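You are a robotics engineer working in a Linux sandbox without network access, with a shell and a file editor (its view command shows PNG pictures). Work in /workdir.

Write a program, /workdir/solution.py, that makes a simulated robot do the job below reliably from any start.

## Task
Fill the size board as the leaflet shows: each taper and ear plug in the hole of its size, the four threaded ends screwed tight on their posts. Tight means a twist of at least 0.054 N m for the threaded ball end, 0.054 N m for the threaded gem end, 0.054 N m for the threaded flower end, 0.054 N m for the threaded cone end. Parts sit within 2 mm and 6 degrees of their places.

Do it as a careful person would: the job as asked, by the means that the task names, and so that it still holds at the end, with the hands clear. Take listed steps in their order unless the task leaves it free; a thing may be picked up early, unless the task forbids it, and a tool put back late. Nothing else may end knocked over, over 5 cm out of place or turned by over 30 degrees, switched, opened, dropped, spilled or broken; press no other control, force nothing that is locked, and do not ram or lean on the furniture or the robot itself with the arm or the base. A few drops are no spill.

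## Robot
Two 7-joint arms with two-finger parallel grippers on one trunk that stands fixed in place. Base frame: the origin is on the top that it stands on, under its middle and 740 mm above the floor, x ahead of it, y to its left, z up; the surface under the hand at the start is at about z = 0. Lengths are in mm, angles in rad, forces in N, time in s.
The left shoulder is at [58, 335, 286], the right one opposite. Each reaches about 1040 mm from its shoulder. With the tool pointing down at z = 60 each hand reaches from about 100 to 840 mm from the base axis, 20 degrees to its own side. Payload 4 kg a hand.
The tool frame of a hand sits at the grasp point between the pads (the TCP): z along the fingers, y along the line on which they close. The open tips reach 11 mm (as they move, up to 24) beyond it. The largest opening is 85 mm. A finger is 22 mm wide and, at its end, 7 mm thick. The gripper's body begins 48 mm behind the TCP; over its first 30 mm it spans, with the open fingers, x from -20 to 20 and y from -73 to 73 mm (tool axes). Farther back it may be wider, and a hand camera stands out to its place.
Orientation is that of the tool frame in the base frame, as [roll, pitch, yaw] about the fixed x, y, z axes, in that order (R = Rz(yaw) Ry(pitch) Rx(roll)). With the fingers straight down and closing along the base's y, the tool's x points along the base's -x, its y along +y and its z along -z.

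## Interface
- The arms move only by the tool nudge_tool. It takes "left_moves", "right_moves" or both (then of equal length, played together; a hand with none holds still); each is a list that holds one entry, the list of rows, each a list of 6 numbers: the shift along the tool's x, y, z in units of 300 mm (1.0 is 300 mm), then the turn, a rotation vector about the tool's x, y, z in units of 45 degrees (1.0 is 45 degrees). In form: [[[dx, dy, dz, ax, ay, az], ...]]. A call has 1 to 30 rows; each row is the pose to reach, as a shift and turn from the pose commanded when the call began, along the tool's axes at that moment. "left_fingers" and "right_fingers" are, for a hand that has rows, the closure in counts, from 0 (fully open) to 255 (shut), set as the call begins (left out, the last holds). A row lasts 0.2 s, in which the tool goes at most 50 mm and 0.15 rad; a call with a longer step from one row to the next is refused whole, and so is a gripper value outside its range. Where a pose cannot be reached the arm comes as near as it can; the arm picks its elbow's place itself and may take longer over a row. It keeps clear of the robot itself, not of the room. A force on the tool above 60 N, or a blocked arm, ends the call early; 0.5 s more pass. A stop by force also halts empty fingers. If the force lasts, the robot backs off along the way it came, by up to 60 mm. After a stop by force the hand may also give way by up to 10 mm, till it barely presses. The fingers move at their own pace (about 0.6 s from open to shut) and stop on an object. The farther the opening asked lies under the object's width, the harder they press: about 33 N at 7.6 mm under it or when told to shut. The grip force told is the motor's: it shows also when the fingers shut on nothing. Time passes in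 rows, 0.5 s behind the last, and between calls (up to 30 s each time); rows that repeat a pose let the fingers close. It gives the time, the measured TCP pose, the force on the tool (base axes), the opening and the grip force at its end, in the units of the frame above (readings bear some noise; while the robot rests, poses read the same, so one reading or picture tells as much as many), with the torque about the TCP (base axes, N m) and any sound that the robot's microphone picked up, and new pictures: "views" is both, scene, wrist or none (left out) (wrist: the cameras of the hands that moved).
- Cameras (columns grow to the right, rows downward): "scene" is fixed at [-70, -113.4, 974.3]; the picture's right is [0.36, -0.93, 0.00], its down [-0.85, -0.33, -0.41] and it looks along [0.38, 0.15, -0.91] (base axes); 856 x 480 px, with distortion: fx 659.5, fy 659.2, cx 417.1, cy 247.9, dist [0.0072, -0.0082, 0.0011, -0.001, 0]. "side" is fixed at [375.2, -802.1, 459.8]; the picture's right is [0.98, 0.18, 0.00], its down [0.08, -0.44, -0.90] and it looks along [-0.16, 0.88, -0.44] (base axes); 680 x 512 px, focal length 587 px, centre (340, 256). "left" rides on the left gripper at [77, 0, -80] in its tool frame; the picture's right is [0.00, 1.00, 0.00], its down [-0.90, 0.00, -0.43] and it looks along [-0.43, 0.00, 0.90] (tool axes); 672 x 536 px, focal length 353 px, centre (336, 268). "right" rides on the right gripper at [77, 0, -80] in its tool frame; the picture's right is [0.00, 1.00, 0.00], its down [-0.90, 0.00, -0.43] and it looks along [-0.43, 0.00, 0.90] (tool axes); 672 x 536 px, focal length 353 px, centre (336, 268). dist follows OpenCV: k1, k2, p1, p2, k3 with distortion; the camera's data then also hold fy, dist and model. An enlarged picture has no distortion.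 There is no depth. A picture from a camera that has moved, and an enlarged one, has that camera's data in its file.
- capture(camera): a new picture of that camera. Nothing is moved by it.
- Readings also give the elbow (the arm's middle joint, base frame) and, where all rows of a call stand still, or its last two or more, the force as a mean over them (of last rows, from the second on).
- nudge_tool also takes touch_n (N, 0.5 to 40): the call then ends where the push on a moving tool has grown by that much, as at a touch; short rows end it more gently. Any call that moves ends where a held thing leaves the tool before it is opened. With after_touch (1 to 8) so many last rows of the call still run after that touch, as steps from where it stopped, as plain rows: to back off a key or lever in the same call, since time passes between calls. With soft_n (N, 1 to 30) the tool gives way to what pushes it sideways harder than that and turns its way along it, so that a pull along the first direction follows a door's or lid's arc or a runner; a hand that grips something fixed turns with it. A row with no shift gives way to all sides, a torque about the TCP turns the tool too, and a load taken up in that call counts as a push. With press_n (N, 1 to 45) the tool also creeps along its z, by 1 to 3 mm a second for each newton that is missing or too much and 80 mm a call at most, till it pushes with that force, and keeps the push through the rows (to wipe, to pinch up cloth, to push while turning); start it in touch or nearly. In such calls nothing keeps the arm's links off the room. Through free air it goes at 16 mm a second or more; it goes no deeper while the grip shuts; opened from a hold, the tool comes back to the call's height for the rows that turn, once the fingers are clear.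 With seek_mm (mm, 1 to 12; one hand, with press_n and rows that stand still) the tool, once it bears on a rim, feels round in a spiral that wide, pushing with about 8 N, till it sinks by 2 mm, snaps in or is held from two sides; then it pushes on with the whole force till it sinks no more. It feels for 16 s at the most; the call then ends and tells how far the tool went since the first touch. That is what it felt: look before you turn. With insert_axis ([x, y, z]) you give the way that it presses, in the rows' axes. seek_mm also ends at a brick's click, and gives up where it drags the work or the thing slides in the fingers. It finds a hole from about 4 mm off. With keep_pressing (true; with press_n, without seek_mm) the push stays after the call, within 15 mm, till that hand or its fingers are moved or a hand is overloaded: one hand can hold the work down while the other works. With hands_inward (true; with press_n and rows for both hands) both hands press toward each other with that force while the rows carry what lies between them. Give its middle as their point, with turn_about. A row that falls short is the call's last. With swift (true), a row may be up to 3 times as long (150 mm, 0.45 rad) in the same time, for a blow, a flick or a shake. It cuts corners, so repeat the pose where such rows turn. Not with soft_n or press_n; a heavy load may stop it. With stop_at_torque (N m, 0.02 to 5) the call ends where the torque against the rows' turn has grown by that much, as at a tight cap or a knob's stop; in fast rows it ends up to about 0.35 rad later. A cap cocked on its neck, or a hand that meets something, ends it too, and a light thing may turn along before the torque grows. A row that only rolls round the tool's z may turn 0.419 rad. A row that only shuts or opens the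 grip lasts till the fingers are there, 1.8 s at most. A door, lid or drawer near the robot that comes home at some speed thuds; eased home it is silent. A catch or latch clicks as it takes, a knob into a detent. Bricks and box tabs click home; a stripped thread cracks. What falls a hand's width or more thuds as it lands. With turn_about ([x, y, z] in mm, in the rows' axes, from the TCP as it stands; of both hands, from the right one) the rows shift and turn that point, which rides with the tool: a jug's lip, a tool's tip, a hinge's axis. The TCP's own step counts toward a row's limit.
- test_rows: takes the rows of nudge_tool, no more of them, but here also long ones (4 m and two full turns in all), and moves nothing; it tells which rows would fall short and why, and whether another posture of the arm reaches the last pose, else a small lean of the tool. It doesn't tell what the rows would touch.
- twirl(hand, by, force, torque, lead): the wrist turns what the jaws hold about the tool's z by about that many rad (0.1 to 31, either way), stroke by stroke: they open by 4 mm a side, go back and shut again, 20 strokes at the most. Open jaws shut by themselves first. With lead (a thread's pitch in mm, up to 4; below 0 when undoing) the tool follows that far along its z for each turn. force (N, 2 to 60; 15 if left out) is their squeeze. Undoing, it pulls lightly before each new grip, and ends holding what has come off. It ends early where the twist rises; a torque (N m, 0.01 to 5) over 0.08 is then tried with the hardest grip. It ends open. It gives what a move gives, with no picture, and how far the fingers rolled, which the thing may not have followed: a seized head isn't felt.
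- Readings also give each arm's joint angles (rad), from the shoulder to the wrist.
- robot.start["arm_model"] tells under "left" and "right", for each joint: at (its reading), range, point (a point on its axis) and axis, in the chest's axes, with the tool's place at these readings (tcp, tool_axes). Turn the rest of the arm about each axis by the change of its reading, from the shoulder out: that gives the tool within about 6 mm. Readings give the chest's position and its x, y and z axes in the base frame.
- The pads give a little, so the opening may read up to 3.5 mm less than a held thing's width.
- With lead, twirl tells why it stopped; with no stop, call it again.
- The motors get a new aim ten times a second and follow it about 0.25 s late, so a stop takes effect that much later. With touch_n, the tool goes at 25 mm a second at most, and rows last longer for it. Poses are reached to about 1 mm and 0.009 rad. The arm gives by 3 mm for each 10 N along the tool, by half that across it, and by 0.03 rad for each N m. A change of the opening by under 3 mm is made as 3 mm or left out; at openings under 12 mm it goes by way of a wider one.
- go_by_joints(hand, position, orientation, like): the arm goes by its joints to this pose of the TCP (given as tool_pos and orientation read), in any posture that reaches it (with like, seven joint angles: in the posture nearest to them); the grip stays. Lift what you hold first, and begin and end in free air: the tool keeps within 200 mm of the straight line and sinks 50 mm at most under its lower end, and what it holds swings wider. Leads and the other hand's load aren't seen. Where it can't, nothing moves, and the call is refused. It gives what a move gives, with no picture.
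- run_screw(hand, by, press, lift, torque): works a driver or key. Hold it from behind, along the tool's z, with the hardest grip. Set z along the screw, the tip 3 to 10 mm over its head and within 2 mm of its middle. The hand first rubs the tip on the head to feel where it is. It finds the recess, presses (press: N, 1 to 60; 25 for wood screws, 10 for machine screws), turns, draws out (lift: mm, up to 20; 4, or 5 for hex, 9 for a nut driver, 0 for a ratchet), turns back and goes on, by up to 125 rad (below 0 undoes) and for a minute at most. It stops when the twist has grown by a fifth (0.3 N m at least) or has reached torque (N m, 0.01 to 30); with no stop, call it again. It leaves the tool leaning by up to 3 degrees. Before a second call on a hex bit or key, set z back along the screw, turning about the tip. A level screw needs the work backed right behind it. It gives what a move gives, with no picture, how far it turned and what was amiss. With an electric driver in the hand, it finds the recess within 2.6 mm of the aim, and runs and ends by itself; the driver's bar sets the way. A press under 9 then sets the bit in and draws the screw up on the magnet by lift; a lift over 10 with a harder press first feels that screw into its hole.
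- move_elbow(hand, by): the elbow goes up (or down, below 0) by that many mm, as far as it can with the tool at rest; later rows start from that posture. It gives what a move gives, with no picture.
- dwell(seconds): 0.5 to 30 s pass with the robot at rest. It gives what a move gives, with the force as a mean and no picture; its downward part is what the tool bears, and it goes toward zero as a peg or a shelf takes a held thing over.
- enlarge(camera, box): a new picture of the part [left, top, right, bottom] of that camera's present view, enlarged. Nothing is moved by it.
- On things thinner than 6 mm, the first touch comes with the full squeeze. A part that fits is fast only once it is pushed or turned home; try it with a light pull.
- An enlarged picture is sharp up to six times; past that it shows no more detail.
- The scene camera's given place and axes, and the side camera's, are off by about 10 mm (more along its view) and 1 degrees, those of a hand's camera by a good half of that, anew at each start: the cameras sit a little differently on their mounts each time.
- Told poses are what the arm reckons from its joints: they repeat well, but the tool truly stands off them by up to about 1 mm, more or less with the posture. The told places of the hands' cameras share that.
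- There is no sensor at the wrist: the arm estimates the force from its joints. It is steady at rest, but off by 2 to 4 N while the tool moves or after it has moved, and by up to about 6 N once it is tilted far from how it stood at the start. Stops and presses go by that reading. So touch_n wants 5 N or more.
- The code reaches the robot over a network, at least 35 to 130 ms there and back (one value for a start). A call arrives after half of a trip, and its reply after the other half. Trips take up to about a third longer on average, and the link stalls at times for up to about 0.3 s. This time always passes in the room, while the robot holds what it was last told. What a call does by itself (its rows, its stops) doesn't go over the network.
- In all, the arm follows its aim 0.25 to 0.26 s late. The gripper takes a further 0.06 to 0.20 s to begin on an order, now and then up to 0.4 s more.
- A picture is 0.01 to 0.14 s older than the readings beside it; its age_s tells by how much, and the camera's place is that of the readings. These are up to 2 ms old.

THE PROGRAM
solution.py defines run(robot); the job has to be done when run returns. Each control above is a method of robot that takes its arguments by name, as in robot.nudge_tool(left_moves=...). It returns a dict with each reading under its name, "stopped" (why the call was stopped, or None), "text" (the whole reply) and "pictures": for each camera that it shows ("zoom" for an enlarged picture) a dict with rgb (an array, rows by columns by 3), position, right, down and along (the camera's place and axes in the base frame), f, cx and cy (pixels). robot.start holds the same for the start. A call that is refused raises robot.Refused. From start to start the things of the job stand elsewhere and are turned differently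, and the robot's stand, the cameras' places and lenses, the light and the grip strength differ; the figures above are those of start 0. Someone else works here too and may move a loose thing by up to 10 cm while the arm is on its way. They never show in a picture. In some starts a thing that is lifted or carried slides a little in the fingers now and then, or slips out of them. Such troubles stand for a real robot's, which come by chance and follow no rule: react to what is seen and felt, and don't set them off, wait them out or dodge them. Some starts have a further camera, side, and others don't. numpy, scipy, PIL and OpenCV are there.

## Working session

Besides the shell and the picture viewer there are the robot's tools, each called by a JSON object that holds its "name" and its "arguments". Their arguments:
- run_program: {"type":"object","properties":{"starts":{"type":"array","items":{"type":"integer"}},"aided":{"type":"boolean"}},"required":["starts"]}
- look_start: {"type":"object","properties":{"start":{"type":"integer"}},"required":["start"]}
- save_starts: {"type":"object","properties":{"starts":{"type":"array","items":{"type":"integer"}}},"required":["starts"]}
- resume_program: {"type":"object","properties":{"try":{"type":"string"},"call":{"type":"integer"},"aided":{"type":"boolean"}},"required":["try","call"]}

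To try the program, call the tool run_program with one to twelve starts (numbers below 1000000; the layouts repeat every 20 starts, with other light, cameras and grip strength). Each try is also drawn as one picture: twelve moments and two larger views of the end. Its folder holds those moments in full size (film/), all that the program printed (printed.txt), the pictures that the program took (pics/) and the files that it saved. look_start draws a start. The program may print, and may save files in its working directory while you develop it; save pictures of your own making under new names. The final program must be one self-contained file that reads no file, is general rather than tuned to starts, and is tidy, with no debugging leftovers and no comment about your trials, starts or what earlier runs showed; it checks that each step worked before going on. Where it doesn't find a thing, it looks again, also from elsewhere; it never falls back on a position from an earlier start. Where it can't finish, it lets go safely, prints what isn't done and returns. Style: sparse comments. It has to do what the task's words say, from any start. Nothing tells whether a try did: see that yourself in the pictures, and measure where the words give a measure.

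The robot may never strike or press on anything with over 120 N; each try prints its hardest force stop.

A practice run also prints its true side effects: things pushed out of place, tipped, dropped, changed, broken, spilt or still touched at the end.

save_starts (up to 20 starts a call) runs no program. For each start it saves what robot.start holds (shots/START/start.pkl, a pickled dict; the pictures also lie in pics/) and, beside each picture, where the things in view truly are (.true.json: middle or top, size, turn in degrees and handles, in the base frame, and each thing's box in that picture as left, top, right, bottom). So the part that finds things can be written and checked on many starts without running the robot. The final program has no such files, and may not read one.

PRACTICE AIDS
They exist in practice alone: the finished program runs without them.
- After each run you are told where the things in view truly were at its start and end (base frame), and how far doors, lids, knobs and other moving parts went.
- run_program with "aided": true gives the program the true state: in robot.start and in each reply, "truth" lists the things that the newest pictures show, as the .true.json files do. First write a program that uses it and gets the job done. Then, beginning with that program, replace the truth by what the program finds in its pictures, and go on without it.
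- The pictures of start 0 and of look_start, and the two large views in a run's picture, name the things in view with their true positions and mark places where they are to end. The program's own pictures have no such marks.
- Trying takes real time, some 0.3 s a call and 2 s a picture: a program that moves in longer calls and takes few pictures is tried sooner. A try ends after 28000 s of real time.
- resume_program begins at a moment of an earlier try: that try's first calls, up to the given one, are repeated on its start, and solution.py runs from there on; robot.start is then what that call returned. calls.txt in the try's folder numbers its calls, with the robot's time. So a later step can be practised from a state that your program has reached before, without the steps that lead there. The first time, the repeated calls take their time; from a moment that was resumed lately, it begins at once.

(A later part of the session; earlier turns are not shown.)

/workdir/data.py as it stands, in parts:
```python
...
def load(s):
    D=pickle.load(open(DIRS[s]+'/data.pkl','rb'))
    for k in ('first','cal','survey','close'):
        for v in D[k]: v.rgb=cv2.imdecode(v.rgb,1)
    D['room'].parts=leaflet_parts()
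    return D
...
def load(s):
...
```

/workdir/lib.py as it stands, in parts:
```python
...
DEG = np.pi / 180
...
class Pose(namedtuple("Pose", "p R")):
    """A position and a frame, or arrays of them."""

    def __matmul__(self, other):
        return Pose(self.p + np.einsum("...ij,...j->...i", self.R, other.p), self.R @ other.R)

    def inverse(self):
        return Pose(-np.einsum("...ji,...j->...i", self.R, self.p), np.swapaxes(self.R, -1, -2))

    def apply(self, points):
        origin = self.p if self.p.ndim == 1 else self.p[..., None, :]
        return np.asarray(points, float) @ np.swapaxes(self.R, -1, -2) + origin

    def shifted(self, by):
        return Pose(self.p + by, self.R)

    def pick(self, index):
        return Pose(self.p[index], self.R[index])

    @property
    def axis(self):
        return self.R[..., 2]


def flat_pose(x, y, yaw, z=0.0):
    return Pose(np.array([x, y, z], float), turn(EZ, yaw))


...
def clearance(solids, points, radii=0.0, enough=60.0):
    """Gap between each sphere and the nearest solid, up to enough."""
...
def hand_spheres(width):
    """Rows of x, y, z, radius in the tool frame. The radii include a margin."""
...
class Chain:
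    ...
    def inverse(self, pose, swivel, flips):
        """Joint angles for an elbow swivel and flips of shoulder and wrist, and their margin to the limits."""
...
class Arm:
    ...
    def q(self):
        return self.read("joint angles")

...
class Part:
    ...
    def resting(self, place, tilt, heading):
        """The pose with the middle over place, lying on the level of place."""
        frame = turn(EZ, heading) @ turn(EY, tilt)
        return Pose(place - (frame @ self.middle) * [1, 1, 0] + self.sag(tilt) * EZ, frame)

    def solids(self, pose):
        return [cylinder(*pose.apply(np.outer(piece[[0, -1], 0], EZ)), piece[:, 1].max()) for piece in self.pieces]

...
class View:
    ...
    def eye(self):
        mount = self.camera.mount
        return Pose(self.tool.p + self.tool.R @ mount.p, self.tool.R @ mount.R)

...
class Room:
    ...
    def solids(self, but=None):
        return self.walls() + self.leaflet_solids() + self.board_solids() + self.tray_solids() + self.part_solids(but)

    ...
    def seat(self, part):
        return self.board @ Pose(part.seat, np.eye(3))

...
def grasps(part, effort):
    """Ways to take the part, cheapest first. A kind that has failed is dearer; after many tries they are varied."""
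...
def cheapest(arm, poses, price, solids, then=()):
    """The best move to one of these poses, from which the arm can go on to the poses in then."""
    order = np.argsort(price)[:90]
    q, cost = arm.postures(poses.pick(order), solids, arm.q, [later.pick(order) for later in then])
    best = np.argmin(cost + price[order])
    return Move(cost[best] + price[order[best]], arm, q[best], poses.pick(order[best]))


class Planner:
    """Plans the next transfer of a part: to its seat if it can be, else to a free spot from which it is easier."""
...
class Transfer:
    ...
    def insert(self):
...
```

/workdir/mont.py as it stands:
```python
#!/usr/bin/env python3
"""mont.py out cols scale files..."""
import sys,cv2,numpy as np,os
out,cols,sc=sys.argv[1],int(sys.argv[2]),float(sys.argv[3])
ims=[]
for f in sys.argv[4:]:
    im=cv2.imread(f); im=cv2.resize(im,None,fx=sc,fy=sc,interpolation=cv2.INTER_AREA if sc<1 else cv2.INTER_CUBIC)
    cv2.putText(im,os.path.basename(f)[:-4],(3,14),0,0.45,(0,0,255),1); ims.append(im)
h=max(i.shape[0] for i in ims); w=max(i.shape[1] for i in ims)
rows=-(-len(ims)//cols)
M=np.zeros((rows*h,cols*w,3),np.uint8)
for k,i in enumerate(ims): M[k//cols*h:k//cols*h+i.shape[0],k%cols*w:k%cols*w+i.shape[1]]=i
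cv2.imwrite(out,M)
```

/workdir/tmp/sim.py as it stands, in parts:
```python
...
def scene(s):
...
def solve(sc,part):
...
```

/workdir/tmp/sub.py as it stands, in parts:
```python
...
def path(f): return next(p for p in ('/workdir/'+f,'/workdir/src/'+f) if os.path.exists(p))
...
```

{"name": "run_program", "arguments": {"starts": [5000,5021,5042,5063,5084,5105,5126,5147]}}

```text
start 5000: the program ran to its end; ended at 1807 s after 780 calls; force stops 0; side effects: none; picture: runs/033_start5000/film.png
truly, at the start (base frame, mm): stretching taper middle [259.0, 260.0, 37.0], turned -101.0 degrees; stone ear plug middle [155.0, -213.0, 19.0], turned -93.0 degrees; stretching taper middle [311.0, 273.0, 38.0], turned -101.0 degrees; stone ear plug middle [416.0, -243.0, 10.0], turned 41.0 degrees; stretching taper middle [251.0, 216.0, 40.0], turned -101.0 degrees; stone ear plug middle [95.0, -123.0, 10.0], turned 100.0 degrees; stretching taper middle [293.0, 185.0, 41.0], turned -101.0 degrees; stone ear plug middle [94.0, 23.0, 10.0], turned -87.0 degrees; stretching taper middle [306.0, 375.0, 39.0], turned -107.0 degrees; stone ear plug middle [360.0, -39.0, 10.0], turned -171.0 degrees; threaded ball end middle [266.0, -377.0, 7.0], turned -106.0 degrees; threaded gem end middle [133.0, -35.0, 8.0], turned -20.0 degrees; threaded flower end middle [229.0, -252.0, 16.0], turned 164.0 degrees; threaded cone end middle [367.0, 23.0, 6.0], turned 89.0 degrees; pompom keyring middle [599.0, -310.0, 309.0], turned -94.0 degrees; pompom keyring middle [599.0, -400.0, 309.0], turned -89.0 degrees
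truly, at the end (base frame, mm): stretching taper middle [306.0, 104.0, 47.0], turned 115.0 degrees; stone ear plug middle [259.0, 104.0, 24.0], turned -149.0 degrees; stretching taper middle [306.0, 62.0, 48.0], turned -107.0 degrees; stone ear plug middle [259.0, 62.0, 24.0], turned 116.0 degrees; stretching taper middle [306.0, 20.0, 50.0], turned -126.0 degrees; stone ear plug middle [259.0, 20.0, 24.0], turned -125.0 degrees; stretching taper middle [306.0, -22.0, 51.0], turned -113.0 degrees; stone ear plug middle [259.0, -22.0, 24.0], turned 103.0 degrees; stretching taper middle [306.0, -64.0, 53.0], turned 175.0 degrees; stone ear plug middle [259.0, -64.0, 24.0], turned -21.0 degrees; threaded ball end middle [200.0, 95.0, 37.0], turned 165.0 degrees; threaded gem end middle [200.0, 45.0, 34.0], turned 46.0 degrees; threaded flower end middle [200.0, -6.0, 33.0], turned 169.0 degrees; threaded cone end middle [200.0, -55.0, 37.0], turned -60.0 degrees; pompom keyring middle [599.0, -490.0, 309.0], turned -84.0 degrees; suede tassel middle [599.0, 530.0, 305.0], turned -96.0 degrees

start 5021: the program ran to its end; ended at 2692 s after 1153 calls; force stops 0; side effects: none; picture: runs/033_start5021/film.png
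truly, at the start (base frame, mm): stretching taper middle [371.0, 211.0, 37.0], turned -91.0 degrees; stone ear plug middle [198.0, -276.0, 7.0], turned -90.0 degrees; stretching taper middle [420.0, 232.0, 38.0], turned -91.0 degrees; stone ear plug middle [162.0, -300.0, 10.0], turned 168.0 degrees; stretching taper middle [370.0, 166.0, 40.0], turned -91.0 degrees; stone ear plug middle [131.0, -248.0, 10.0], turned -43.0 degrees; stretching taper middle [417.0, 142.0, 41.0], turned -91.0 degrees; stone ear plug middle [163.0, -171.0, 10.0], turned -82.0 degrees; stretching taper middle [230.0, 241.0, 39.0], turned -7.0 degrees; stone ear plug middle [180.0, -55.0, 10.0], turned -57.0 degrees; threaded ball end middle [395.0, -305.0, 7.0], turned 30.0 degrees; threaded gem end middle [410.0, -236.0, 8.0], turned 102.0 degrees; threaded flower end middle [145.0, -134.0, 7.0], turned -171.0 degrees; threaded cone end middle [360.0, -465.0, 6.0], turned 176.0 degrees; pompom keyring middle [649.0, -410.0, 309.0], turned -94.0 degrees; suede tassel middle [649.0, 250.0, 305.0], turned -86.0 degrees
truly, at the end (base frame, mm): stretching taper middle [356.0, 3.0, 47.0], turned -163.0 degrees; stone ear plug middle [309.0, 4.0, 24.0], turned 16.0 degrees; stretching taper middle [355.0, -39.0, 48.0], turned -173.0 degrees; stone ear plug middle [309.0, -39.0, 24.0], turned -58.0 degrees; stretching taper middle [356.0, -80.0, 50.0], turned -157.0 degrees; stone ear plug middle [309.0, -81.0, 24.0], turned -131.0 degrees; stretching taper middle [356.0, -123.0, 51.0], turned -76.0 degrees; stone ear plug middle [309.0, -123.0, 24.0], turned -50.0 degrees; stretching taper middle [356.0, -164.0, 53.0], turned 22.0 degrees; stone ear plug middle [308.0, -165.0, 24.0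], turned -10.0 degrees; threaded ball end middle [250.0, -5.0, 37.0], turned -69.0 degrees; threaded gem end middle [250.0, -55.0, 34.0], turned 144.0 degrees; threaded flower end middle [250.0, -106.0, 33.0], turned -152.0 degrees; threaded cone end middle [250.0, -155.0, 37.0], turned -138.0 degrees; pompom keyring middle [649.0, -500.0, 309.0], turned -89.0 degrees; suede tassel middle [649.0, 340.0, 305.0], turned -91.0 degrees
Setback with the 20 mm taper: stopped (right hand): the held thing left the tool; the commanded pose is now the measured one.
Setback with the 20 mm taper: it was elsewhere.
Setback with the threaded ball end: the threaded ball end isn't where it was.
Setback with the threaded ball end: it was elsewhere.

start 5042: the program ran to its end; ended at 2565 s after 1055 calls; force stops 0; side effects: none; picture: runs/033_start5042/film.png
truly, at the start (base frame, mm): stretching taper middle [306.0, 239.0, 37.0], turned -96.0 degrees; stone ear plug middle [314.0, -290.0, 19.0], turned 115.0 degrees; stretching taper middle [357.0, 256.0, 38.0], turned -96.0 degrees; stone ear plug middle [343.0, -436.0, 10.0], turned -16.0 degrees; stretching taper middle [301.0, 195.0, 40.0], turned -96.0 degrees; stone ear plug middle [140.0, -297.0, 10.0], turned 107.0 degrees; stretching taper middle [347.0, 167.0, 41.0], turned -96.0 degrees; stone ear plug middle [134.0, -139.0, 10.0], turned 46.0 degrees; stretching taper middle [204.0, 149.0, 39.0], turned 60.0 degrees; stone ear plug middle [314.0, -238.0, 19.0], turned -35.0 degrees; threaded ball end middle [145.0, -350.0, 7.0], turned -66.0 degrees; threaded gem end middle [194.0, -53.0, 8.0], turned -165.0 degrees; threaded flower end middle [152.0, -94.0, 7.0], turned -11.0 degrees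; threaded cone end middle [411.0, 89.0, 6.0], turned 165.0 degrees; pompom keyring middle [649.0, -360.0, 309.0], turned -94.0 degrees; leaflet middle [541.0, -16.0, 133.0], turned -90.0 degrees
truly, at the end (base frame, mm): stretching taper middle [356.0, 54.0, 47.0], turned 111.0 degrees; stone ear plug middle [309.0, 53.0, 24.0], turned 52.0 degrees; stretching taper middle [356.0, 12.0, 48.0], turned -129.0 degrees; stone ear plug middle [309.0, 12.0, 24.0], turned -70.0 degrees; stretching taper middle [356.0, -30.0, 50.0], turned -144.0 degrees; stone ear plug middle [309.0, -30.0, 24.0], turned 19.0 degrees; stretching taper middle [356.0, -72.0, 51.0], turned -131.0 degrees; stone ear plug middle [309.0, -73.0, 24.0], turned 172.0 degrees; stretching taper middle [356.0, -114.0, 53.0], turned 32.0 degrees; stone ear plug middle [309.0, -114.0, 24.0], turned 78.0 degrees; threaded ball end middle [250.0, 45.0, 37.0], turned -87.0 degrees; threaded gem end middle [250.0, -5.0, 34.0], turned -98.0 degrees; threaded flower end middle [250.0, -54.0, 33.0], turned 2.0 degrees; threaded cone end middle [250.0, -105.0, 37.0], turned 61.0 degrees; pompom keyring middle [649.0, -540.0, 309.0], turned -84.0 degrees; pompom keyring middle [649.0, -450.0, 309.0], turned -89.0 degrees
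Setback with the 14 mm ear plug: the 14 mm ear plug isn't where it was.
Setback with the 14 mm ear plug: it was elsewhere.
Setback with the threaded cone end: stopped (left hand): the held thing left the tool; the commanded pose is now the measured one.
Setback with the threaded cone end: it was elsewhere.

start 5063: the program ran to its end; ended at 1846 s after 817 calls; force stops 0; side effects: none; picture: runs/033_start5063/film.png
truly, at the start (base frame, mm): stretching taper middle [343.0, 241.0, 37.0], turned -116.0 degrees; stone ear plug middle [257.0, -423.0, 10.0], turned 91.0 degrees; stretching taper middle [396.0, 240.0, 38.0], turned -116.0 degrees; stone ear plug middle [419.0, 38.0, 10.0], turned 10.0 degrees; stretching taper middle [323.0, 201.0, 40.0], turned -116.0 degrees; stone ear plug middle [423.0, -163.0, 10.0], turned -12.0 degrees; stretching taper middle [357.0, 159.0, 41.0], turned -116.0 degrees; stone ear plug middle [301.0, -384.0, 10.0], turned -84.0 degrees; stretching taper middle [72.0, 47.0, 39.0], turned -27.0 degrees; stone ear plug middle [455.0, -332.0, 10.0], turned 35.0 degrees; threaded ball end middle [400.0, -286.0, 7.0], turned 121.0 degrees; threaded gem end middle [147.0, -10.0, 8.0], turned 85.0 degrees; threaded flower end middle [421.0, -75.0, 7.0], turned 124.0 degrees; threaded cone end middle [191.0, -379.0, 6.0], turned 84.0 degrees; pompom keyring middle [649.0, -360.0, 309.0], turned -94.0 degrees; leaflet middle [579.0, -69.0, 133.0], turned -96.0 degrees
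truly, at the end (base frame, mm): stretching taper middle [355.0, 54.0, 47.0], turned 134.0 degrees; stone ear plug middle [309.0, 53.0, 24.0], turned 174.0 degrees; stretching taper middle [356.0, 12.0, 48.0], turned -179.0 degrees; stone ear plug middle [309.0, 11.0, 24.0], turned -5.0 degrees; stretching taper middle [356.0, -30.0, 50.0], turned -135.0 degrees; stone ear plug middle [308.0, -30.0, 24.0], turned -164.0 degrees; stretching taper middle [356.0, -72.0, 51.0], turned 176.0 degrees; stone ear plug middle [309.0, -72.0, 24.0], turned 21.0 degrees; stretching taper middle [356.0, -114.0, 53.0], turned -152.0 degrees; stone ear plug middle [309.0, -114.0, 24.0], turned -77.0 degrees; threaded ball end middle [250.0, 45.0, 37.0], turned -48.0 degrees; threaded gem end middle [250.0, -5.0, 34.0], turned 12.0 degrees; threaded flower end middle [250.0, -56.0, 33.0], turned -146.0 degrees; threaded cone end middle [250.0, -105.0, 37.0], turned 76.0 degrees; pompom keyring middle [649.0, -540.0, 309.0], turned -84.0 degrees; pompom keyring middle [649.0, -450.0, 309.0], turned -89.0 degrees

start 5084: the program ran to its end; ended at 1739 s after 738 calls; force stops 0; side effects: none; picture: runs/033_start5084/film.png
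truly, at the start (base frame, mm): stretching taper middle [220.0, 150.0, 37.0], turned -80.0 degrees; stone ear plug middle [242.0, -478.0, 10.0], turned -53.0 degrees; stretching taper middle [263.0, 181.0, 38.0], turned -80.0 degrees; stone ear plug middle [381.0, -361.0, 10.0], turned -97.0 degrees; stretching taper middle [228.0, 106.0, 40.0], turned -80.0 degrees; stone ear plug middle [116.0, -149.0, 10.0], turned -56.0 degrees; stretching taper middle [279.0, 92.0, 41.0], turned -80.0 degrees; stone ear plug middle [63.0, -137.0, 10.0], turned 55.0 degrees; stretching taper middle [190.0, 2.0, 39.0], turned 10.0 degrees; stone ear plug middle [275.0, -254.0, 19.0], turned -103.0 degrees; threaded ball end middle [388.0, -258.0, 7.0], turned 1.0 degrees; threaded gem end middle [433.0, -166.0, 8.0], turned 102.0 degrees; threaded flower end middle [422.0, -319.0, 7.0], turned -1.0 degrees; threaded cone end middle [318.0, -474.0, 6.0], turned -95.0 degrees; pompom keyring middle [649.0, -410.0, 309.0], turned -94.0 degrees; pompom keyring middle [649.0, -500.0, 309.0], turned -89.0 degrees
truly, at the end (base frame, mm): stretching taper middle [356.0, 4.0, 47.0], turned -78.0 degrees; stone ear plug middle [309.0, 4.0, 24.0], turned 177.0 degrees; stretching taper middle [357.0, -38.0, 48.0], turned -99.0 degrees; stone ear plug middle [309.0, -38.0, 24.0], turned 61.0 degrees; stretching taper middle [356.0, -80.0, 50.0], turned -137.0 degrees; stone ear plug middle [309.0, -80.0, 24.0], turned -18.0 degrees; stretching taper middle [356.0, -123.0, 51.0], turned -137.0 degrees; stone ear plug middle [309.0, -122.0, 24.0], turned 108.0 degrees; stretching taper middle [356.0, -165.0, 53.0], turned -29.0 degrees; stone ear plug middle [309.0, -165.0, 24.0],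 turned -80.0 degrees; threaded ball end middle [250.0, -5.0, 37.0], turned 142.0 degrees; threaded gem end middle [250.0, -55.0, 34.0], turned 128.0 degrees; threaded flower end middle [249.0, -105.0, 33.0], turned 71.0 degrees; threaded cone end middle [250.0, -155.0, 37.0], turned -103.0 degrees; pompom keyring middle [649.0, -500.0, 309.0], turned -89.0 degrees; suede tassel middle [649.0, 430.0, 305.0], turned -96.0 degrees

start 5105: the program ran to its end; ended at 2156 s after 917 calls; force stops 0; side effects: none; picture: runs/033_start5105/film.png
truly, at the start (base frame, mm): stretching taper middle [216.0, 345.0, 37.0], turned -53.0 degrees; stone ear plug middle [105.0, -22.0, 10.0], turned 92.0 degrees; stretching taper middle [241.0, 391.0, 38.0], turned -53.0 degrees; stone ear plug middle [410.0, -296.0, 10.0], turned 18.0 degrees; stretching taper middle [243.0, 309.0, 40.0], turned -53.0 degrees; stone ear plug middle [175.0, 55.0, 10.0], turned 33.0 degrees; stretching taper middle [295.0, 319.0, 41.0], turned -53.0 degrees; stone ear plug middle [421.0, -244.0, 10.0], turned -5.0 degrees; stretching taper middle [386.0, 303.0, 39.0], turned 70.0 degrees; stone ear plug middle [119.0, 71.0, 10.0], turned 137.0 degrees; threaded ball end middle [141.0, -126.0, 7.0], turned 33.0 degrees; threaded gem end middle [349.0, -251.0, 17.0], turned -132.0 degrees; threaded flower end middle [274.0, -360.0, 7.0], turned 55.0 degrees; threaded cone end middle [255.0, -113.0, 16.0], turned 4.0 degrees; suede tassel middle [649.0, 400.0, 305.0], turned -86.0 degrees; pompom keyring middle [649.0, -260.0, 309.0], turned -94.0 degrees
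truly, at the end (base frame, mm): stretching taper middle [356.0, 154.0, 47.0], turned -63.0 degrees; stone ear plug middle [309.0, 154.0, 24.0], turned 83.0 degrees; stretching taper middle [356.0, 112.0, 48.0], turned -62.0 degrees; stone ear plug middle [309.0, 112.0, 24.0], turned 141.0 degrees; stretching taper middle [356.0, 70.0, 50.0], turned -122.0 degrees; stone ear plug middle [309.0, 70.0, 24.0], turned 58.0 degrees; stretching taper middle [356.0, 28.0, 51.0], turned -65.0 degrees; stone ear plug middle [308.0, 28.0, 24.0], turned 108.0 degrees; stretching taper middle [356.0, -14.0, 53.0], turned 30.0 degrees; stone ear plug middle [308.0, -14.0, 24.0], turned -43.0 degrees; threaded ball end middle [250.0, 145.0, 37.0], turned -94.0 degrees; threaded gem end middle [250.0, 95.0, 34.0], turned -73.0 degrees; threaded flower end middle [249.0, 46.0, 33.0], turned 50.0 degrees; threaded cone end middle [250.0, -5.0, 37.0], turned -52.0 degrees; pompom keyring middle [649.0, -440.0, 309.0], turned -84.0 degrees; suede tassel middle [649.0, 490.0, 305.0], turned -91.0 degrees
Setback with the 16 mm taper: the 16 mm taper doesn't go in.
Setback with the 12 mm ear plug: stopped in row 4 (left hand): the held thing left the tool; the commanded pose is now the measured one.

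start 5126: the program ran to its end; ended at 3298 s after 1266 calls; force stops 0; side effects: none; picture: runs/033_start5126/film.png
truly, at the start (base frame, mm): stretching taper middle [251.0, 157.0, 37.0], turned -107.0 degrees; stone ear plug middle [119.0, -266.0, 10.0], turned 158.0 degrees; stretching taper middle [303.0, 164.0, 38.0], turned -107.0 degrees; stone ear plug middle [124.0, -200.0, 10.0], turned 103.0 degrees; stretching taper middle [237.0, 114.0, 40.0], turned -107.0 degrees; stone ear plug middle [30.0, -412.0, 10.0], turned 2.0 degrees; stretching taper middle [276.0, 78.0, 41.0], turned -107.0 degrees; stone ear plug middle [416.0, -465.0, 10.0], turned -69.0 degrees; stretching taper middle [175.0, 32.0, 39.0], turned 2.0 degrees; stone ear plug middle [389.0, 51.0, 10.0], turned 110.0 degrees; threaded ball end middle [307.0, -475.0, 7.0], turned 57.0 degrees; threaded gem end middle [181.0, -375.0, 8.0], turned -58.0 degrees; threaded flower end middle [503.0, -397.0, 7.0], turned 180.0 degrees; threaded cone end middle [109.0, -497.0, 6.0], turned -56.0 degrees; pompom keyring middle [649.0, -460.0, 309.0], turned -94.0 degrees; suede tassel middle [649.0, 200.0, 305.0], turned -86.0 degrees
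truly, at the end (base frame, mm): stretching taper middle [356.0, -47.0, 47.0], turned -73.0 degrees; stone ear plug middle [309.0, -46.0, 24.0], turned 38.0 degrees; stretching taper middle [356.0, -89.0, 48.0], turned -147.0 degrees; stone ear plug middle [309.0, -89.0, 24.0], turned 145.0 degrees; stretching taper middle [356.0, -130.0, 50.0], turned -155.0 degrees; stone ear plug middle [309.0, -130.0, 24.0], turned -139.0 degrees; stretching taper middle [356.0, -173.0, 51.0], turned -113.0 degrees; stone ear plug middle [309.0, -173.0, 24.0], turned 65.0 degrees; stretching taper middle [356.0, -215.0, 53.0], turned 21.0 degrees; stone ear plug middle [309.0, -214.0, 24.0], turned 38.0 degrees; threaded ball end middle [250.0, -55.0, 37.0], turned -6.0 degrees; threaded gem end middle [512.0, -277.0, 7.0], turned -86.0 degrees; threaded flower end middle [251.0, -156.0, 33.0], turned -102.0 degrees; threaded cone end middle [250.0, -205.0, 37.0], turned -42.0 degrees; pompom keyring middle [649.0, -460.0, 309.0], turned -94.0 degrees; pompom keyring middle [649.0, -550.0, 309.0], turned -89.0 degrees
Setback with the threaded gem end: stopped (left hand): the held thing left the tool; the commanded pose is now the measured one.
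Setback with the threaded gem end: it was elsewhere.
Setback with the threaded gem end: no grasp gets at the threaded gem end.
Setback with the threaded gem end: no grasp gets at the threaded gem end.
Setback with the threaded gem end: no grasp gets at the threaded gem end.
Setback with the threaded gem end: no grasp gets at the threaded gem end.
Setback with the threaded gem end: no grasp gets at the threaded gem end.
Setback with the threaded gem end: no grasp gets at the threaded gem end.
Setback with the threaded gem end: no grasp gets at the threaded gem end.
Setback with the threaded cone end: stopped (right hand): the held thing left the tool; the commanded pose is now the measured one.
Setback with the threaded cone end: stopped (left hand): the held thing left the tool; the commanded pose is now the measured one.
Setback with the threaded cone end: it was elsewhere.
Setback with the threaded gem end: it was elsewhere.
Setback with the threaded gem end: no grasp gets at the threaded gem end.
Setback with the threaded gem end: no grasp gets at the threaded gem end.
Setback with the threaded gem end: no grasp gets at the threaded gem end.
Setback with the threaded gem end: no grasp gets at the threaded gem end.
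Setback with the threaded gem end: no grasp gets at the threaded gem end.
Setback with the threaded gem end: no grasp gets at the threaded gem end.
Setback with the threaded gem end: no grasp gets at the threaded gem end.
Setback with the threaded gem end: no grasp gets at the threaded gem end.
Setback with the threaded gem end: no grasp gets at the threaded gem end.
Setback with the threaded gem end: no grasp gets at the threaded gem end.
Setback with the threaded gem end: no grasp gets at the threaded gem end.
Setback with the threaded gem end: no grasp gets at the threaded gem end.
Setback with the threaded gem end: no grasp gets at the threaded gem end.
Setback with the threaded gem end: no grasp gets at the threaded gem end.
Not done: the threaded gem end (no grasp gets at the threaded gem end).

start 5147: the program ran to its end; ended at 2343 s after 993 calls; force stops 0; side effects: none; picture: runs/033_start5147/film.png
truly, at the start (base frame, mm): stretching taper middle [201.0, 367.0, 37.0], turned -112.0 degrees; stone ear plug middle [80.0, -35.0, 10.0], turned -165.0 degrees; stretching taper middle [254.0, 370.0, 38.0], turned -112.0 degrees; stone ear plug middle [361.0, -230.0, 10.0], turned -105.0 degrees; stretching taper middle [184.0, 325.0, 40.0], turned -112.0 degrees; stone ear plug middle [166.0, -278.0, 10.0], turned 65.0 degrees; stretching taper middle [220.0, 286.0, 41.0], turned -112.0 degrees; stone ear plug middle [222.0, -292.0, 10.0], turned -145.0 degrees; stretching taper middle [322.0, 307.0, 39.0], turned -23.0 degrees; stone ear plug middle [390.0, -171.0, 10.0], turned -110.0 degrees; threaded ball end middle [299.0, -219.0, 16.0], turned 13.0 degrees; threaded gem end middle [115.0, 70.0, 8.0], turned -29.0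 degrees; threaded flower end middle [34.0, -97.0, 7.0], turned 0.0 degrees; threaded cone end middle [108.0, -187.0, 6.0], turned -174.0 degrees; suede tassel middle [599.0, 400.0, 305.0], turned -86.0 degrees; pompom keyring middle [599.0, -260.0, 309.0], turned -94.0 degrees
truly, at the end (base frame, mm): stretching taper middle [306.0, 154.0, 47.0], turned -174.0 degrees; stone ear plug middle [259.0, 154.0, 24.0], turned 158.0 degrees; stretching taper middle [305.0, 112.0, 48.0], turned -64.0 degrees; stone ear plug middle [259.0, 112.0, 24.0], turned 0.0 degrees; stretching taper middle [305.0, 70.0, 50.0], turned -153.0 degrees; stone ear plug middle [259.0, 70.0, 24.0], turned -170.0 degrees; stretching taper middle [305.0, 28.0, 51.0], turned -130.0 degrees; stone ear plug middle [259.0, 28.0, 24.0], turned -25.0 degrees; stretching taper middle [306.0, -14.0, 53.0], turned -77.0 degrees; stone ear plug middle [259.0, -14.0, 24.0], turned -13.0 degrees; threaded ball end middle [200.0, 145.0, 37.0], turned 0.0 degrees; threaded gem end middle [200.0, 95.0, 34.0], turned -100.0 degrees; threaded flower end middle [199.0, 44.0, 33.0], turned 143.0 degrees; threaded cone end middle [200.0, -5.0, 37.0], turned 42.0 degrees; pompom keyring middle [599.0, -440.0, 309.0], turned -84.0 degrees; suede tassel middle [599.0, 490.0, 305.0], turned -91.0 degrees
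Setback with the 12 mm ear plug: stopped (left hand): the held thing left the tool; the commanded pose is now the measured one.
Setback with the 12 mm ear plug: it was elsewhere.
```

```bash
cd /workdir && ls runs/033_start5126/ runs/033_start5126/film; ls runs/033_start5126/pics | sort -n | tail -60 | grep png | tr '\n' ' '; grep -n "held thing\|left the" runs/033_start5126/calls.txt | head; head -3 runs/033_start5126/calls.txt | cut -c1-200
```

```text
runs/033_start5126/:
calls.txt
film
film.png
pics
printed.txt
solution.py

runs/033_start5126/film:
00_0s.png
01_90s.png
02_185s.png
03_336s.png
04_517s.png
05_797s.png
06_1092s.png
07_1446s.png
08_1799s.png
09_2249s.png
10_2766s.png
11_3298s.png
1211_zoom.png 1215_zoom.png 1219_zoom.png 1223_zoom.png 1227_zoom.png 1232_zoom.png 1236_zoom.png 1239_zoom.png 1242_zoom.png 1246_zoom.png 1250_zoom.png 1254_zoom.png 1258_zoom.png 1262_zoom.png 1267_zoom.png 1271_zoom.png 1275_zoom.png 1280_zoom.png 1284_zoom.png 1288_zoom.png 1292_zoom.png 1296_zoom.png 1300_zoom.png 1304_zoom.png 1308_zoom.png 1312_zoom.png 1316_zoom.png 1320_zoom.png 1324_zoom.png 1331_zoom.png 1 2.6 s go_by_joints
2 18.4 s go_by_joints
3 19.6 s dwell
```

View /workdir/runs/033_start5126/film.png

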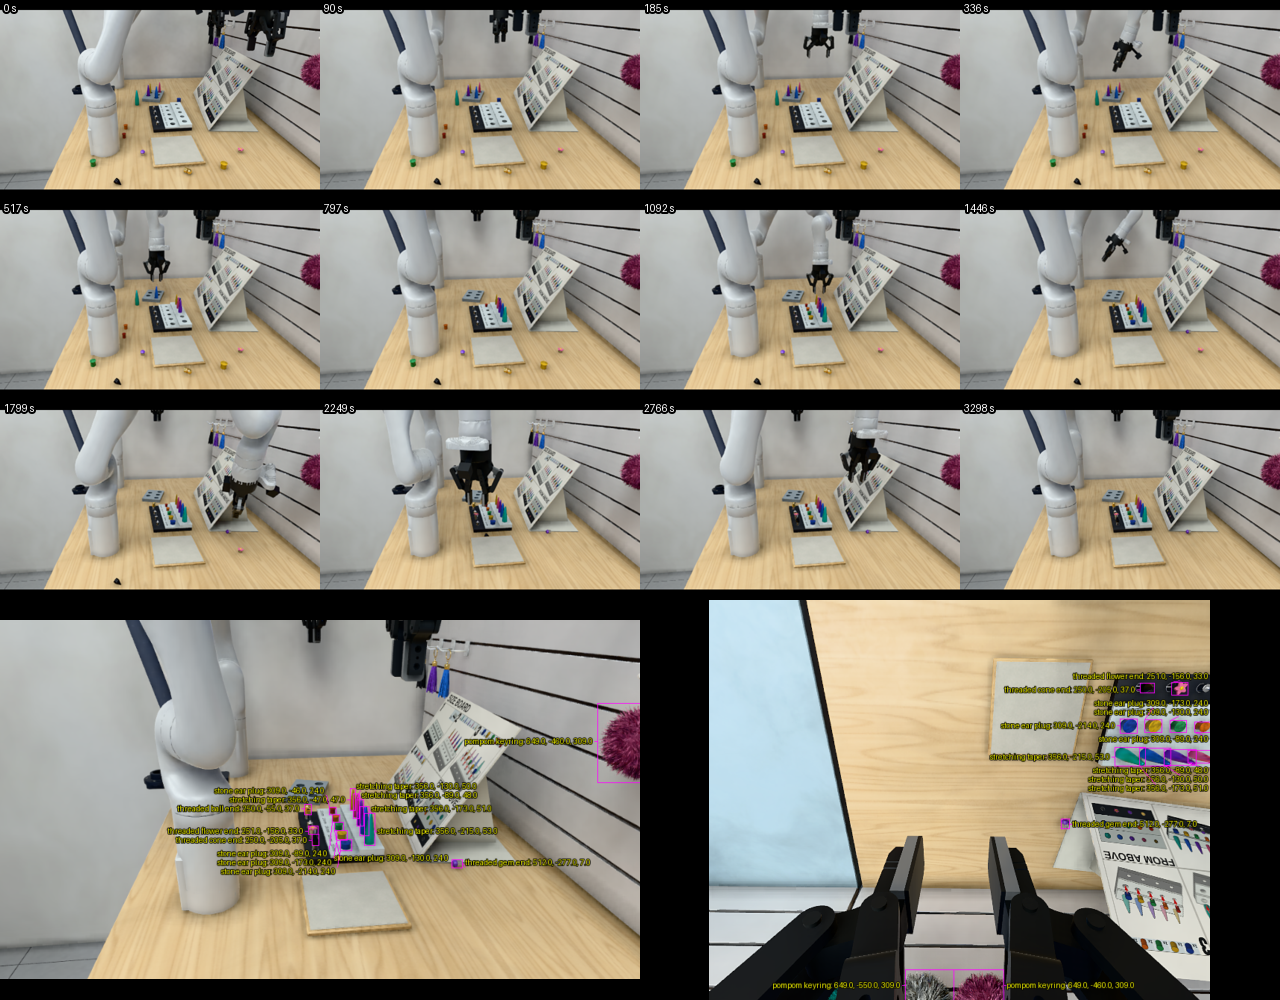

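```bash
cd /workdir && python3 mont.py tmp/o.png 4 0.5 $(for n in 1271 1275 1280 1284 1288 1292 1296 1300; do echo runs/033_start5126/pics/${n}_zoom.png; done); cat > tmp/t_gem.py <<'E'
import sys; sys.path.insert(0,'tmp')
from sim import *
for tilt in (86,125):
  for hd in range(0,360,30):
    sc=scene(6); k=11; part=sc.room.parts[k]
    for p in sc.room.parts[:k]: p.done=True; p.pose=sc.room.seat(p)
    part.pose,part.floor=part.resting(np.array([512,-277,0.]),tilt*DEG,hd*DEG),0
    t0=time.time(); out,ok=solve(sc,part); print(tilt,hd,out,ok,round(time.time()-t0),flush=True)
print(sc.room.leaflet, sc.room.leaflet.inverse().apply([512,-277,0]), sc.room.back)
E
python3 tmp/t_gem.py
```

```text
86 0 ['!no grasp gets '] False 10
86 30 ['!no grasp gets '] False 10
86 60 ['!no grasp gets '] False 9
86 90 ['!no grasp gets '] False 9
86 120 ['!no grasp gets '] False 11
86 150 ['!no grasp gets '] False 11
86 180 ['!no grasp gets '] False 11
86 210 ['!no grasp gets '] False 10
86 240 ['r:standing(12)', 'l:board(2)'] True 8
86 270 ['r:lying(11)', 'r:standing(6)', 'r:board(3)'] True 3
86 300 ['!no grasp gets '] False 10
86 330 ['!no grasp gets '] False 10
125 0 ['!no grasp gets '] False 8
125 30 ['!no grasp gets '] False 8
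125 60 ['!no grasp gets '] False 8
125 90 ['!no grasp gets '] False 9
125 120 ['!no grasp gets '] False 9
125 150 ['!no grasp gets '] False 9
125 180 ['!no grasp gets '] False 9
125 210 ['!no grasp gets '] False 9
125 240 ['r:aside(19)', 'r:standing(12)', 'r:board(3)'] True 10
125 270 ['r:lying(12)', 'r:standing(7)', 'r:board(3)'] True 3
125 300 ['r:aside(11)', 'r:standing(13)', 'r:board(3)'] True 8
125 330 ['!no grasp gets '] False 8
Pose(p=array([470., -45.,   0.]), R=array([[ 1.  ,  0.09,  0.  ],
       [-0.09,  1.  ,  0.  ],
       [ 0.  ,  0.  ,  1.  ]])) [  62.06 -227.46    0.  ] 705.0
```

View /workdir/tmp/o.png

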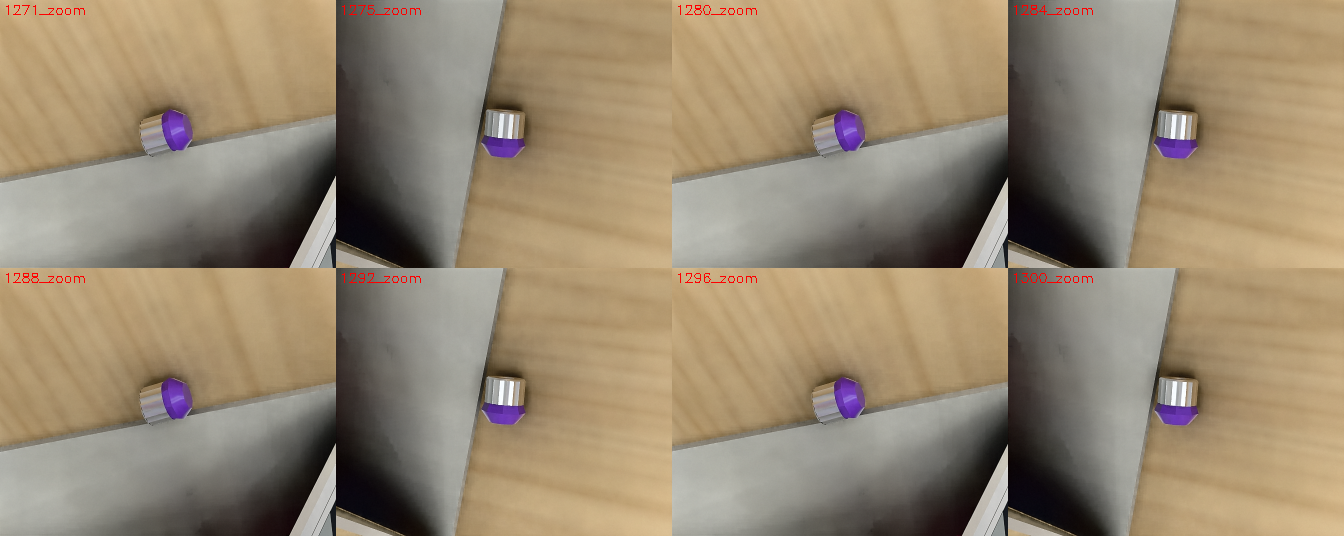

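```bash
cd /workdir && cat > tmp/t_gem2.py <<'E'
import sys; sys.path.insert(0,'tmp')
from sim import *
sc=scene(6); k=11; part=sc.room.parts[k]
for p in sc.room.parts[:k]: p.done=True; p.pose=sc.room.seat(p)
part.pose,part.floor=part.resting(np.array([512,-277,0.]),86*DEG,-5*DEG),0
P=Planner(sc.room,sc.arms,part); arm=sc.arms[1]
for g in grasps(part,0):
    if g.goal!='aside': continue
    for flip in (0,np.pi):
        pose=part.pose@g.hold@flat_pose(0,0,flip)
        if pose.axis[1]<0.2 or abs(pose.R[0,1])<0.9: continue
        sph=hand_spheres(g.width+7); away=-g.back*pose.axis
        gaps=[(i,round(float(clearance([s],pose.apply(sph[:,:3]),sph[:,3]).min()),1)) for i,s in enumerate(P.solids[arm])]
        c=pose.apply(sph[:,:3]); 
        print(pose.axis.round(2),pose.R[:,0].round(2),round(g.width),[x for x in gaps if x[1]<3],'low',round((c[:,2]-sph[:,3]).min(),1),
           'post',cheapest(arm,Pose((pose.p+away)[None],pose.R[None]),np.zeros(1),P.solids[arm],[Pose(pose.p[None],pose.R[None])]).cost.round(1))
E
python3 tmp/t_gem2.py
```

```text
[ 0.03  0.34 -0.94] [-0.08 -0.94 -0.34] 17 [(0, 1.2), (4, -15.0), (5, -0.4)] low 1.2 post 1.0
[ 0.03  0.34 -0.94] [0.08 0.94 0.34] 17 [(0, 1.2), (4, -14.8), (5, -0.4)] low 1.2 post 1.3
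[ 0.03  0.34 -0.94] [-0.08 -0.94 -0.34] 17 [(0, 1.6), (4, -19.1), (5, -1.7)] low 1.6 post 1.0
[ 0.03  0.34 -0.94] [0.08 0.94 0.34] 17 [(0, 1.6), (4, -14.6), (5, -1.7)] low 1.6 post 1.3
[ 0.12  0.32 -0.94] [-0.32 -0.88 -0.34] 18 [(0, 1.3), (4, -12.8), (5, -2.1)] low 1.3 post 0.9
[ 0.12  0.32 -0.94] [0.32 0.88 0.34] 18 [(0, 1.3), (4, -23.1), (5, -2.1)] low 1.3 post 1.2
[-0.06  0.34 -0.94] [ 0.16 -0.93 -0.34] 18 [(0, 1.3), (4, -16.8), (5, -2.1)] low 1.3 post 1.9
[-0.06  0.34 -0.94] [-0.16  0.93  0.34] 18 [(0, 1.3), (4, -11.0), (5, -2.1)] low 1.3 post 2.1
[ 0.03  0.34 -0.94] [-0.08 -0.94 -0.34] 17 [(0, 1.2), (4, -10.8), (5, 0.6)] low 1.2 post 1.0
[ 0.03  0.34 -0.94] [0.08 0.94 0.34] 17 [(0, 1.2), (4, -14.8), (5, 0.6)] low 1.2 post 1.2
[ 0.06  0.64 -0.77] [-0.07 -0.76 -0.64] 17 [(0, 1.5), (4, -8.7), (5, 0.6)] low 1.5 post 0.9
[ 0.06  0.64 -0.77] [0.07 0.76 0.64] 17 [(0, 1.5), (4, -8.7), (5, 0.6)] low 1.5 post 1.1
[-0.14  0.31 -0.94] [ 0.4  -0.85 -0.34] 20 [(0, 1.3), (3, -0.4), (4, -17.5), (5, -3.7)] low 1.3 post inf
[-0.14  0.31 -0.94] [-0.4   0.85  0.34] 20 [(0, 1.3), (3, -0.4), (4, -17.5), (5, -3.7)] low 1.3 post inf
[ 0.12  0.32 -0.94] [-0.32 -0.88 -0.34] 18 [(0, 1.7), (4, -16.7), (5, -3.4)] low 1.7 post 0.9
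[ 0.12  0.32 -0.94] [0.32 0.88 0.34] 18 [(0, 1.7), (4, -23.8), (5, -3.4)] low 1.7 post 1.2
[-0.06  0.34 -0.94] [ 0.16 -0.93 -0.34] 18 [(0, 1.7), (4, -16.2), (5, -3.4)] low 1.7 post 1.9
[-0.06  0.34 -0.94] [-0.16  0.93  0.34] 18 [(0, 1.7), (4, -15.0), (5, -3.4)] low 1.7 post 2.1
[ 0.06  0.64 -0.77] [-0.07 -0.76 -0.64] 17 [(0, 1.2), (4, -3.8)] low 1.2 post 0.9
[ 0.06  0.64 -0.77] [0.07 0.76 0.64] 17 [(0, 1.2), (4, -3.8)] low 1.2 post 1.1
[ 0.12  0.32 -0.94] [-0.32 -0.88 -0.34] 18 [(0, 1.3), (4, -8.6), (5, -0.4)] low 1.3 post 0.9
[ 0.12  0.32 -0.94] [0.32 0.88 0.34] 18 [(0, 1.3), (4, -22.1), (5, -0.4)] low 1.3 post 1.2
[-0.06  0.34 -0.94] [ 0.16 -0.93 -0.34] 18 [(0, 1.3), (4, -12.7), (5, -0.4)] low 1.3 post 1.9
[-0.06  0.34 -0.94] [-0.16  0.93  0.34] 18 [(0, 1.3), (4, -10.3), (5, -0.4)] low 1.3 post 2.2
[ 0.22  0.6  -0.77] [-0.26 -0.72 -0.64] 18 [(0, 1.6), (4, -13.2), (5, -1.5)] low 1.6 post 1.0
[ 0.22  0.6  -0.77] [0.26 0.72 0.64] 18 [(0, 1.6), (4, -13.2), (5, -1.5)] low 1.6 post 1.3
[-0.11  0.63 -0.77] [ 0.13 -0.75 -0.64] 18 [(0, 1.6), (4, -13.1), (5, -1.5)] low 1.6 post inf
[-0.11  0.63 -0.77] [-0.13  0.75  0.64] 18 [(0, 1.6), (4, -13.1), (5, -1.5)] low 1.6 post inf
[-0.14  0.31 -0.94] [ 0.4  -0.85 -0.34] 20 [(0, 1.7), (3, 1.3), (4, -21.1), (5, -3.6)] low 1.7 post inf
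[-0.14  0.31 -0.94] [-0.4   0.85  0.34] 20 [(0, 1.7), (3, 1.3), (4, -21.1), (5, -3.6)] low 1.7 post inf
[-0.14  0.31 -0.94] [ 0.4  -0.85 -0.34] 20 [(0, 1.3), (3, -2.2), (4, -14.0), (5, -2.0)] low 1.3 post inf
[-0.14  0.31 -0.94] [-0.4   0.85  0.34] 20 [(0, 1.3), (3, -2.2), (4, -13.8), (5, -2.0)] low 1.3 post inf
[ 0.22  0.6  -0.77] [-0.26 -0.72 -0.64] 18 [(0, 1.2), (4, -8.5), (5, 0.3)] low 1.2 post 1.0
[ 0.22  0.6  -0.77] [0.26 0.72 0.64] 18 [(0, 1.2), (4, -8.5), (5, 0.3)] low 1.2 post 1.3
[-0.11  0.63 -0.77] [ 0.13 -0.75 -0.64] 18 [(0, 1.2), (4, -8.4), (5, 0.3)] low 1.2 post inf
[-0.11  0.63 -0.77] [-0.13  0.75  0.64] 18 [(0, 1.2), (4, -8.4), (5, 0.3)] low 1.2 post inf
[-0.27  0.58 -0.77] [ 0.32 -0.69 -0.64] 20 [(0, 1.6), (3, -37.3), (4, -16.2), (5, -3.7)] low 1.6 post inf
[-0.27  0.58 -0.77] [-0.32  0.69  0.64] 20 [(0, 1.6), (3, -37.3), (4, -16.2), (5, -3.7)] low 1.6 post inf
[-0.27  0.58 -0.77] [ 0.32 -0.69 -0.64] 20 [(0, 1.2), (3, -39.3), (4, -12.0), (5, -1.5)] low 1.2 post inf
[-0.27  0.58 -0.77] [-0.32  0.69  0.64] 20 [(0, 1.2), (3, -39.3), (4, -12.0), (5, -1.5)] low 1.2 post inf
```

```bash
cd /workdir && python3 - <<'E'
import json,glob,pickle,os,sys
sys.path.insert(0,'tmp')
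from sim import *
for s in range(20):
    for f in glob.glob(f'shots/{s}/pics/*.true.json'):
        t=[t for t in json.load(open(f))['things'] if t['name']=='leaflet']
        if t:
            t=t[0]; e=''
            if os.path.exists(f'tmp/room_{s}.pkl'):
                L=pickle.load(open(f'tmp/room_{s}.pkl','rb'))[0].leaflet; e=(L.inverse().apply(t['centre']).round(1), round(np.degrees(np.arctan2(L.R[1,0],L.R[0,0]))))
            print(s,t['centre'],t['size'],t['yaw'],t.get('foot_top_z'),e); break
E
python3 - <<'E'
import cv2,numpy as np
a=cv2.imread('/workdir/runs/033_start5126/film/11_3298s.png'); print(a.shape)
h,w=a.shape[:2]
c=a[int(.15*h):int(.8*h),int(.55*w):int(.9*w)]
cv2.imwrite('/workdir/tmp/o.png',cv2.resize(c,None,fx=900/c.shape[1],fy=900/c.shape[1],interpolation=cv2.INTER_CUBIC))
E
```

```text
8 [561.0, 25.0, 133.0] [420.0, 193.0, 265.0] -92.0 [0.0, 265.0] (array([ 93.6,  -1.7, 133. ]), -2)
11 [579.0, -107.0, 133.0] [420.0, 193.0, 265.0] -86.0 [0.0, 265.0] 
12 [573.0, -79.0, 133.0] [420.0, 193.0, 265.0] -87.0 [0.0, 265.0] 
14 [567.0, -68.0, 133.0] [420.0, 193.0, 265.0] -88.0 [0.0, 265.0] (array([ 97.3,   0.2, 133. ]), 4)
17 [588.0, -29.0, 133.0] [420.0, 193.0, 265.0] -92.0 [0.0, 265.0] 
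19 [599.0, -19.0, 133.0] [420.0, 193.0, 265.0] -89.0 [0.0, 265.0] 
(400, 640, 3)
```

View /workdir/tmp/o.png

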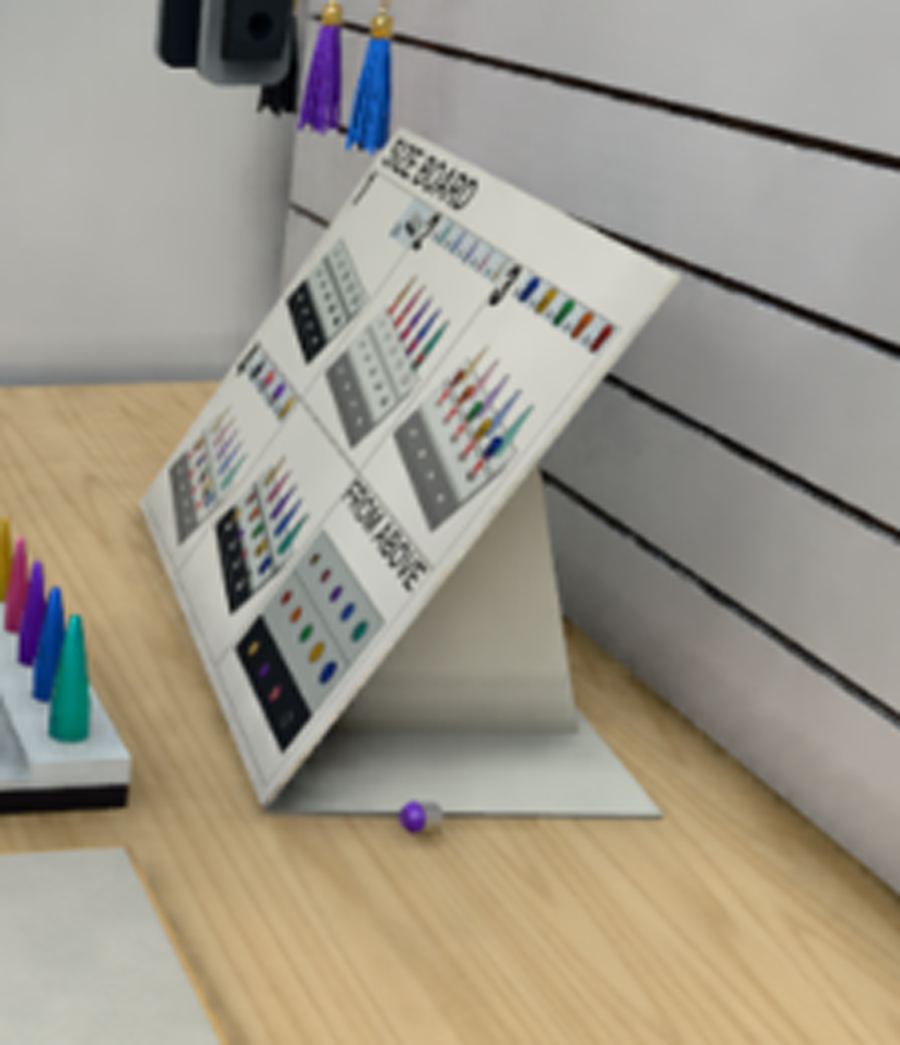

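```bash
cd /workdir && cat > tmp/t_strut.py <<'E'
import sys,json,glob; sys.path.insert(0,'tmp')
from sim import *
ims=[]
for s in (8,11,12,14,17,19):
    t=[t for f in glob.glob(f'shots/{s}/pics/*.true.json') for t in json.load(open(f))['things'] if t['name']=='leaflet'][0]
    L=flat_pose(*t['centre'][:2],(t['yaw']+90)*DEG)@flat_pose(-96.5,0,0)
    for c in ('scene','side'):
        f=f'shots/{s}/pics/000_{c}'
        if not os.path.exists(f+'.json'): continue
        J=json.load(open(f+'.json'))
        if abs(J['position'][1])<600 or J['position'][0]<300: continue
        R=np.array([J['right'],J['down'],J['along']]); im=cv2.imread(f+'.png'); k=2.5
        def pr(p): q=(L.apply(p)-J['position'])@R.T; return np.array([J['cx'],J['cy']])+J['f']*q[...,:2]/q[...,2:]
        o=pr([100,-150,110])-[100,130]; im=cv2.warpAffine(im,np.c_[k*np.eye(2),-k*o],(500,600),flags=cv2.INTER_CUBIC)
        P=lambda p:((pr(p)-o)*k).astype(np.int32)
        cv2.polylines(im,[P([[0,-210,0],[193,-210,0],[193,210,0],[0,210,0]]),P([[0,-210,0],[141,-210,265],[141,210,265],[0,210,0]])],True,(0,0,255))
        for y in (-150,-125,-100): cv2.polylines(im,[P([[193,y,0],[110,y,207]])],False,(255,0,0))
        cv2.putText(im,f'{s} {c}',(5,15),0,.6,(0,0,0)); ims.append(im)
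print(len(ims)); cv2.imwrite('tmp/o.png',np.hstack(ims[:3]))
E
python3 tmp/t_strut.py
```

```text
4
```

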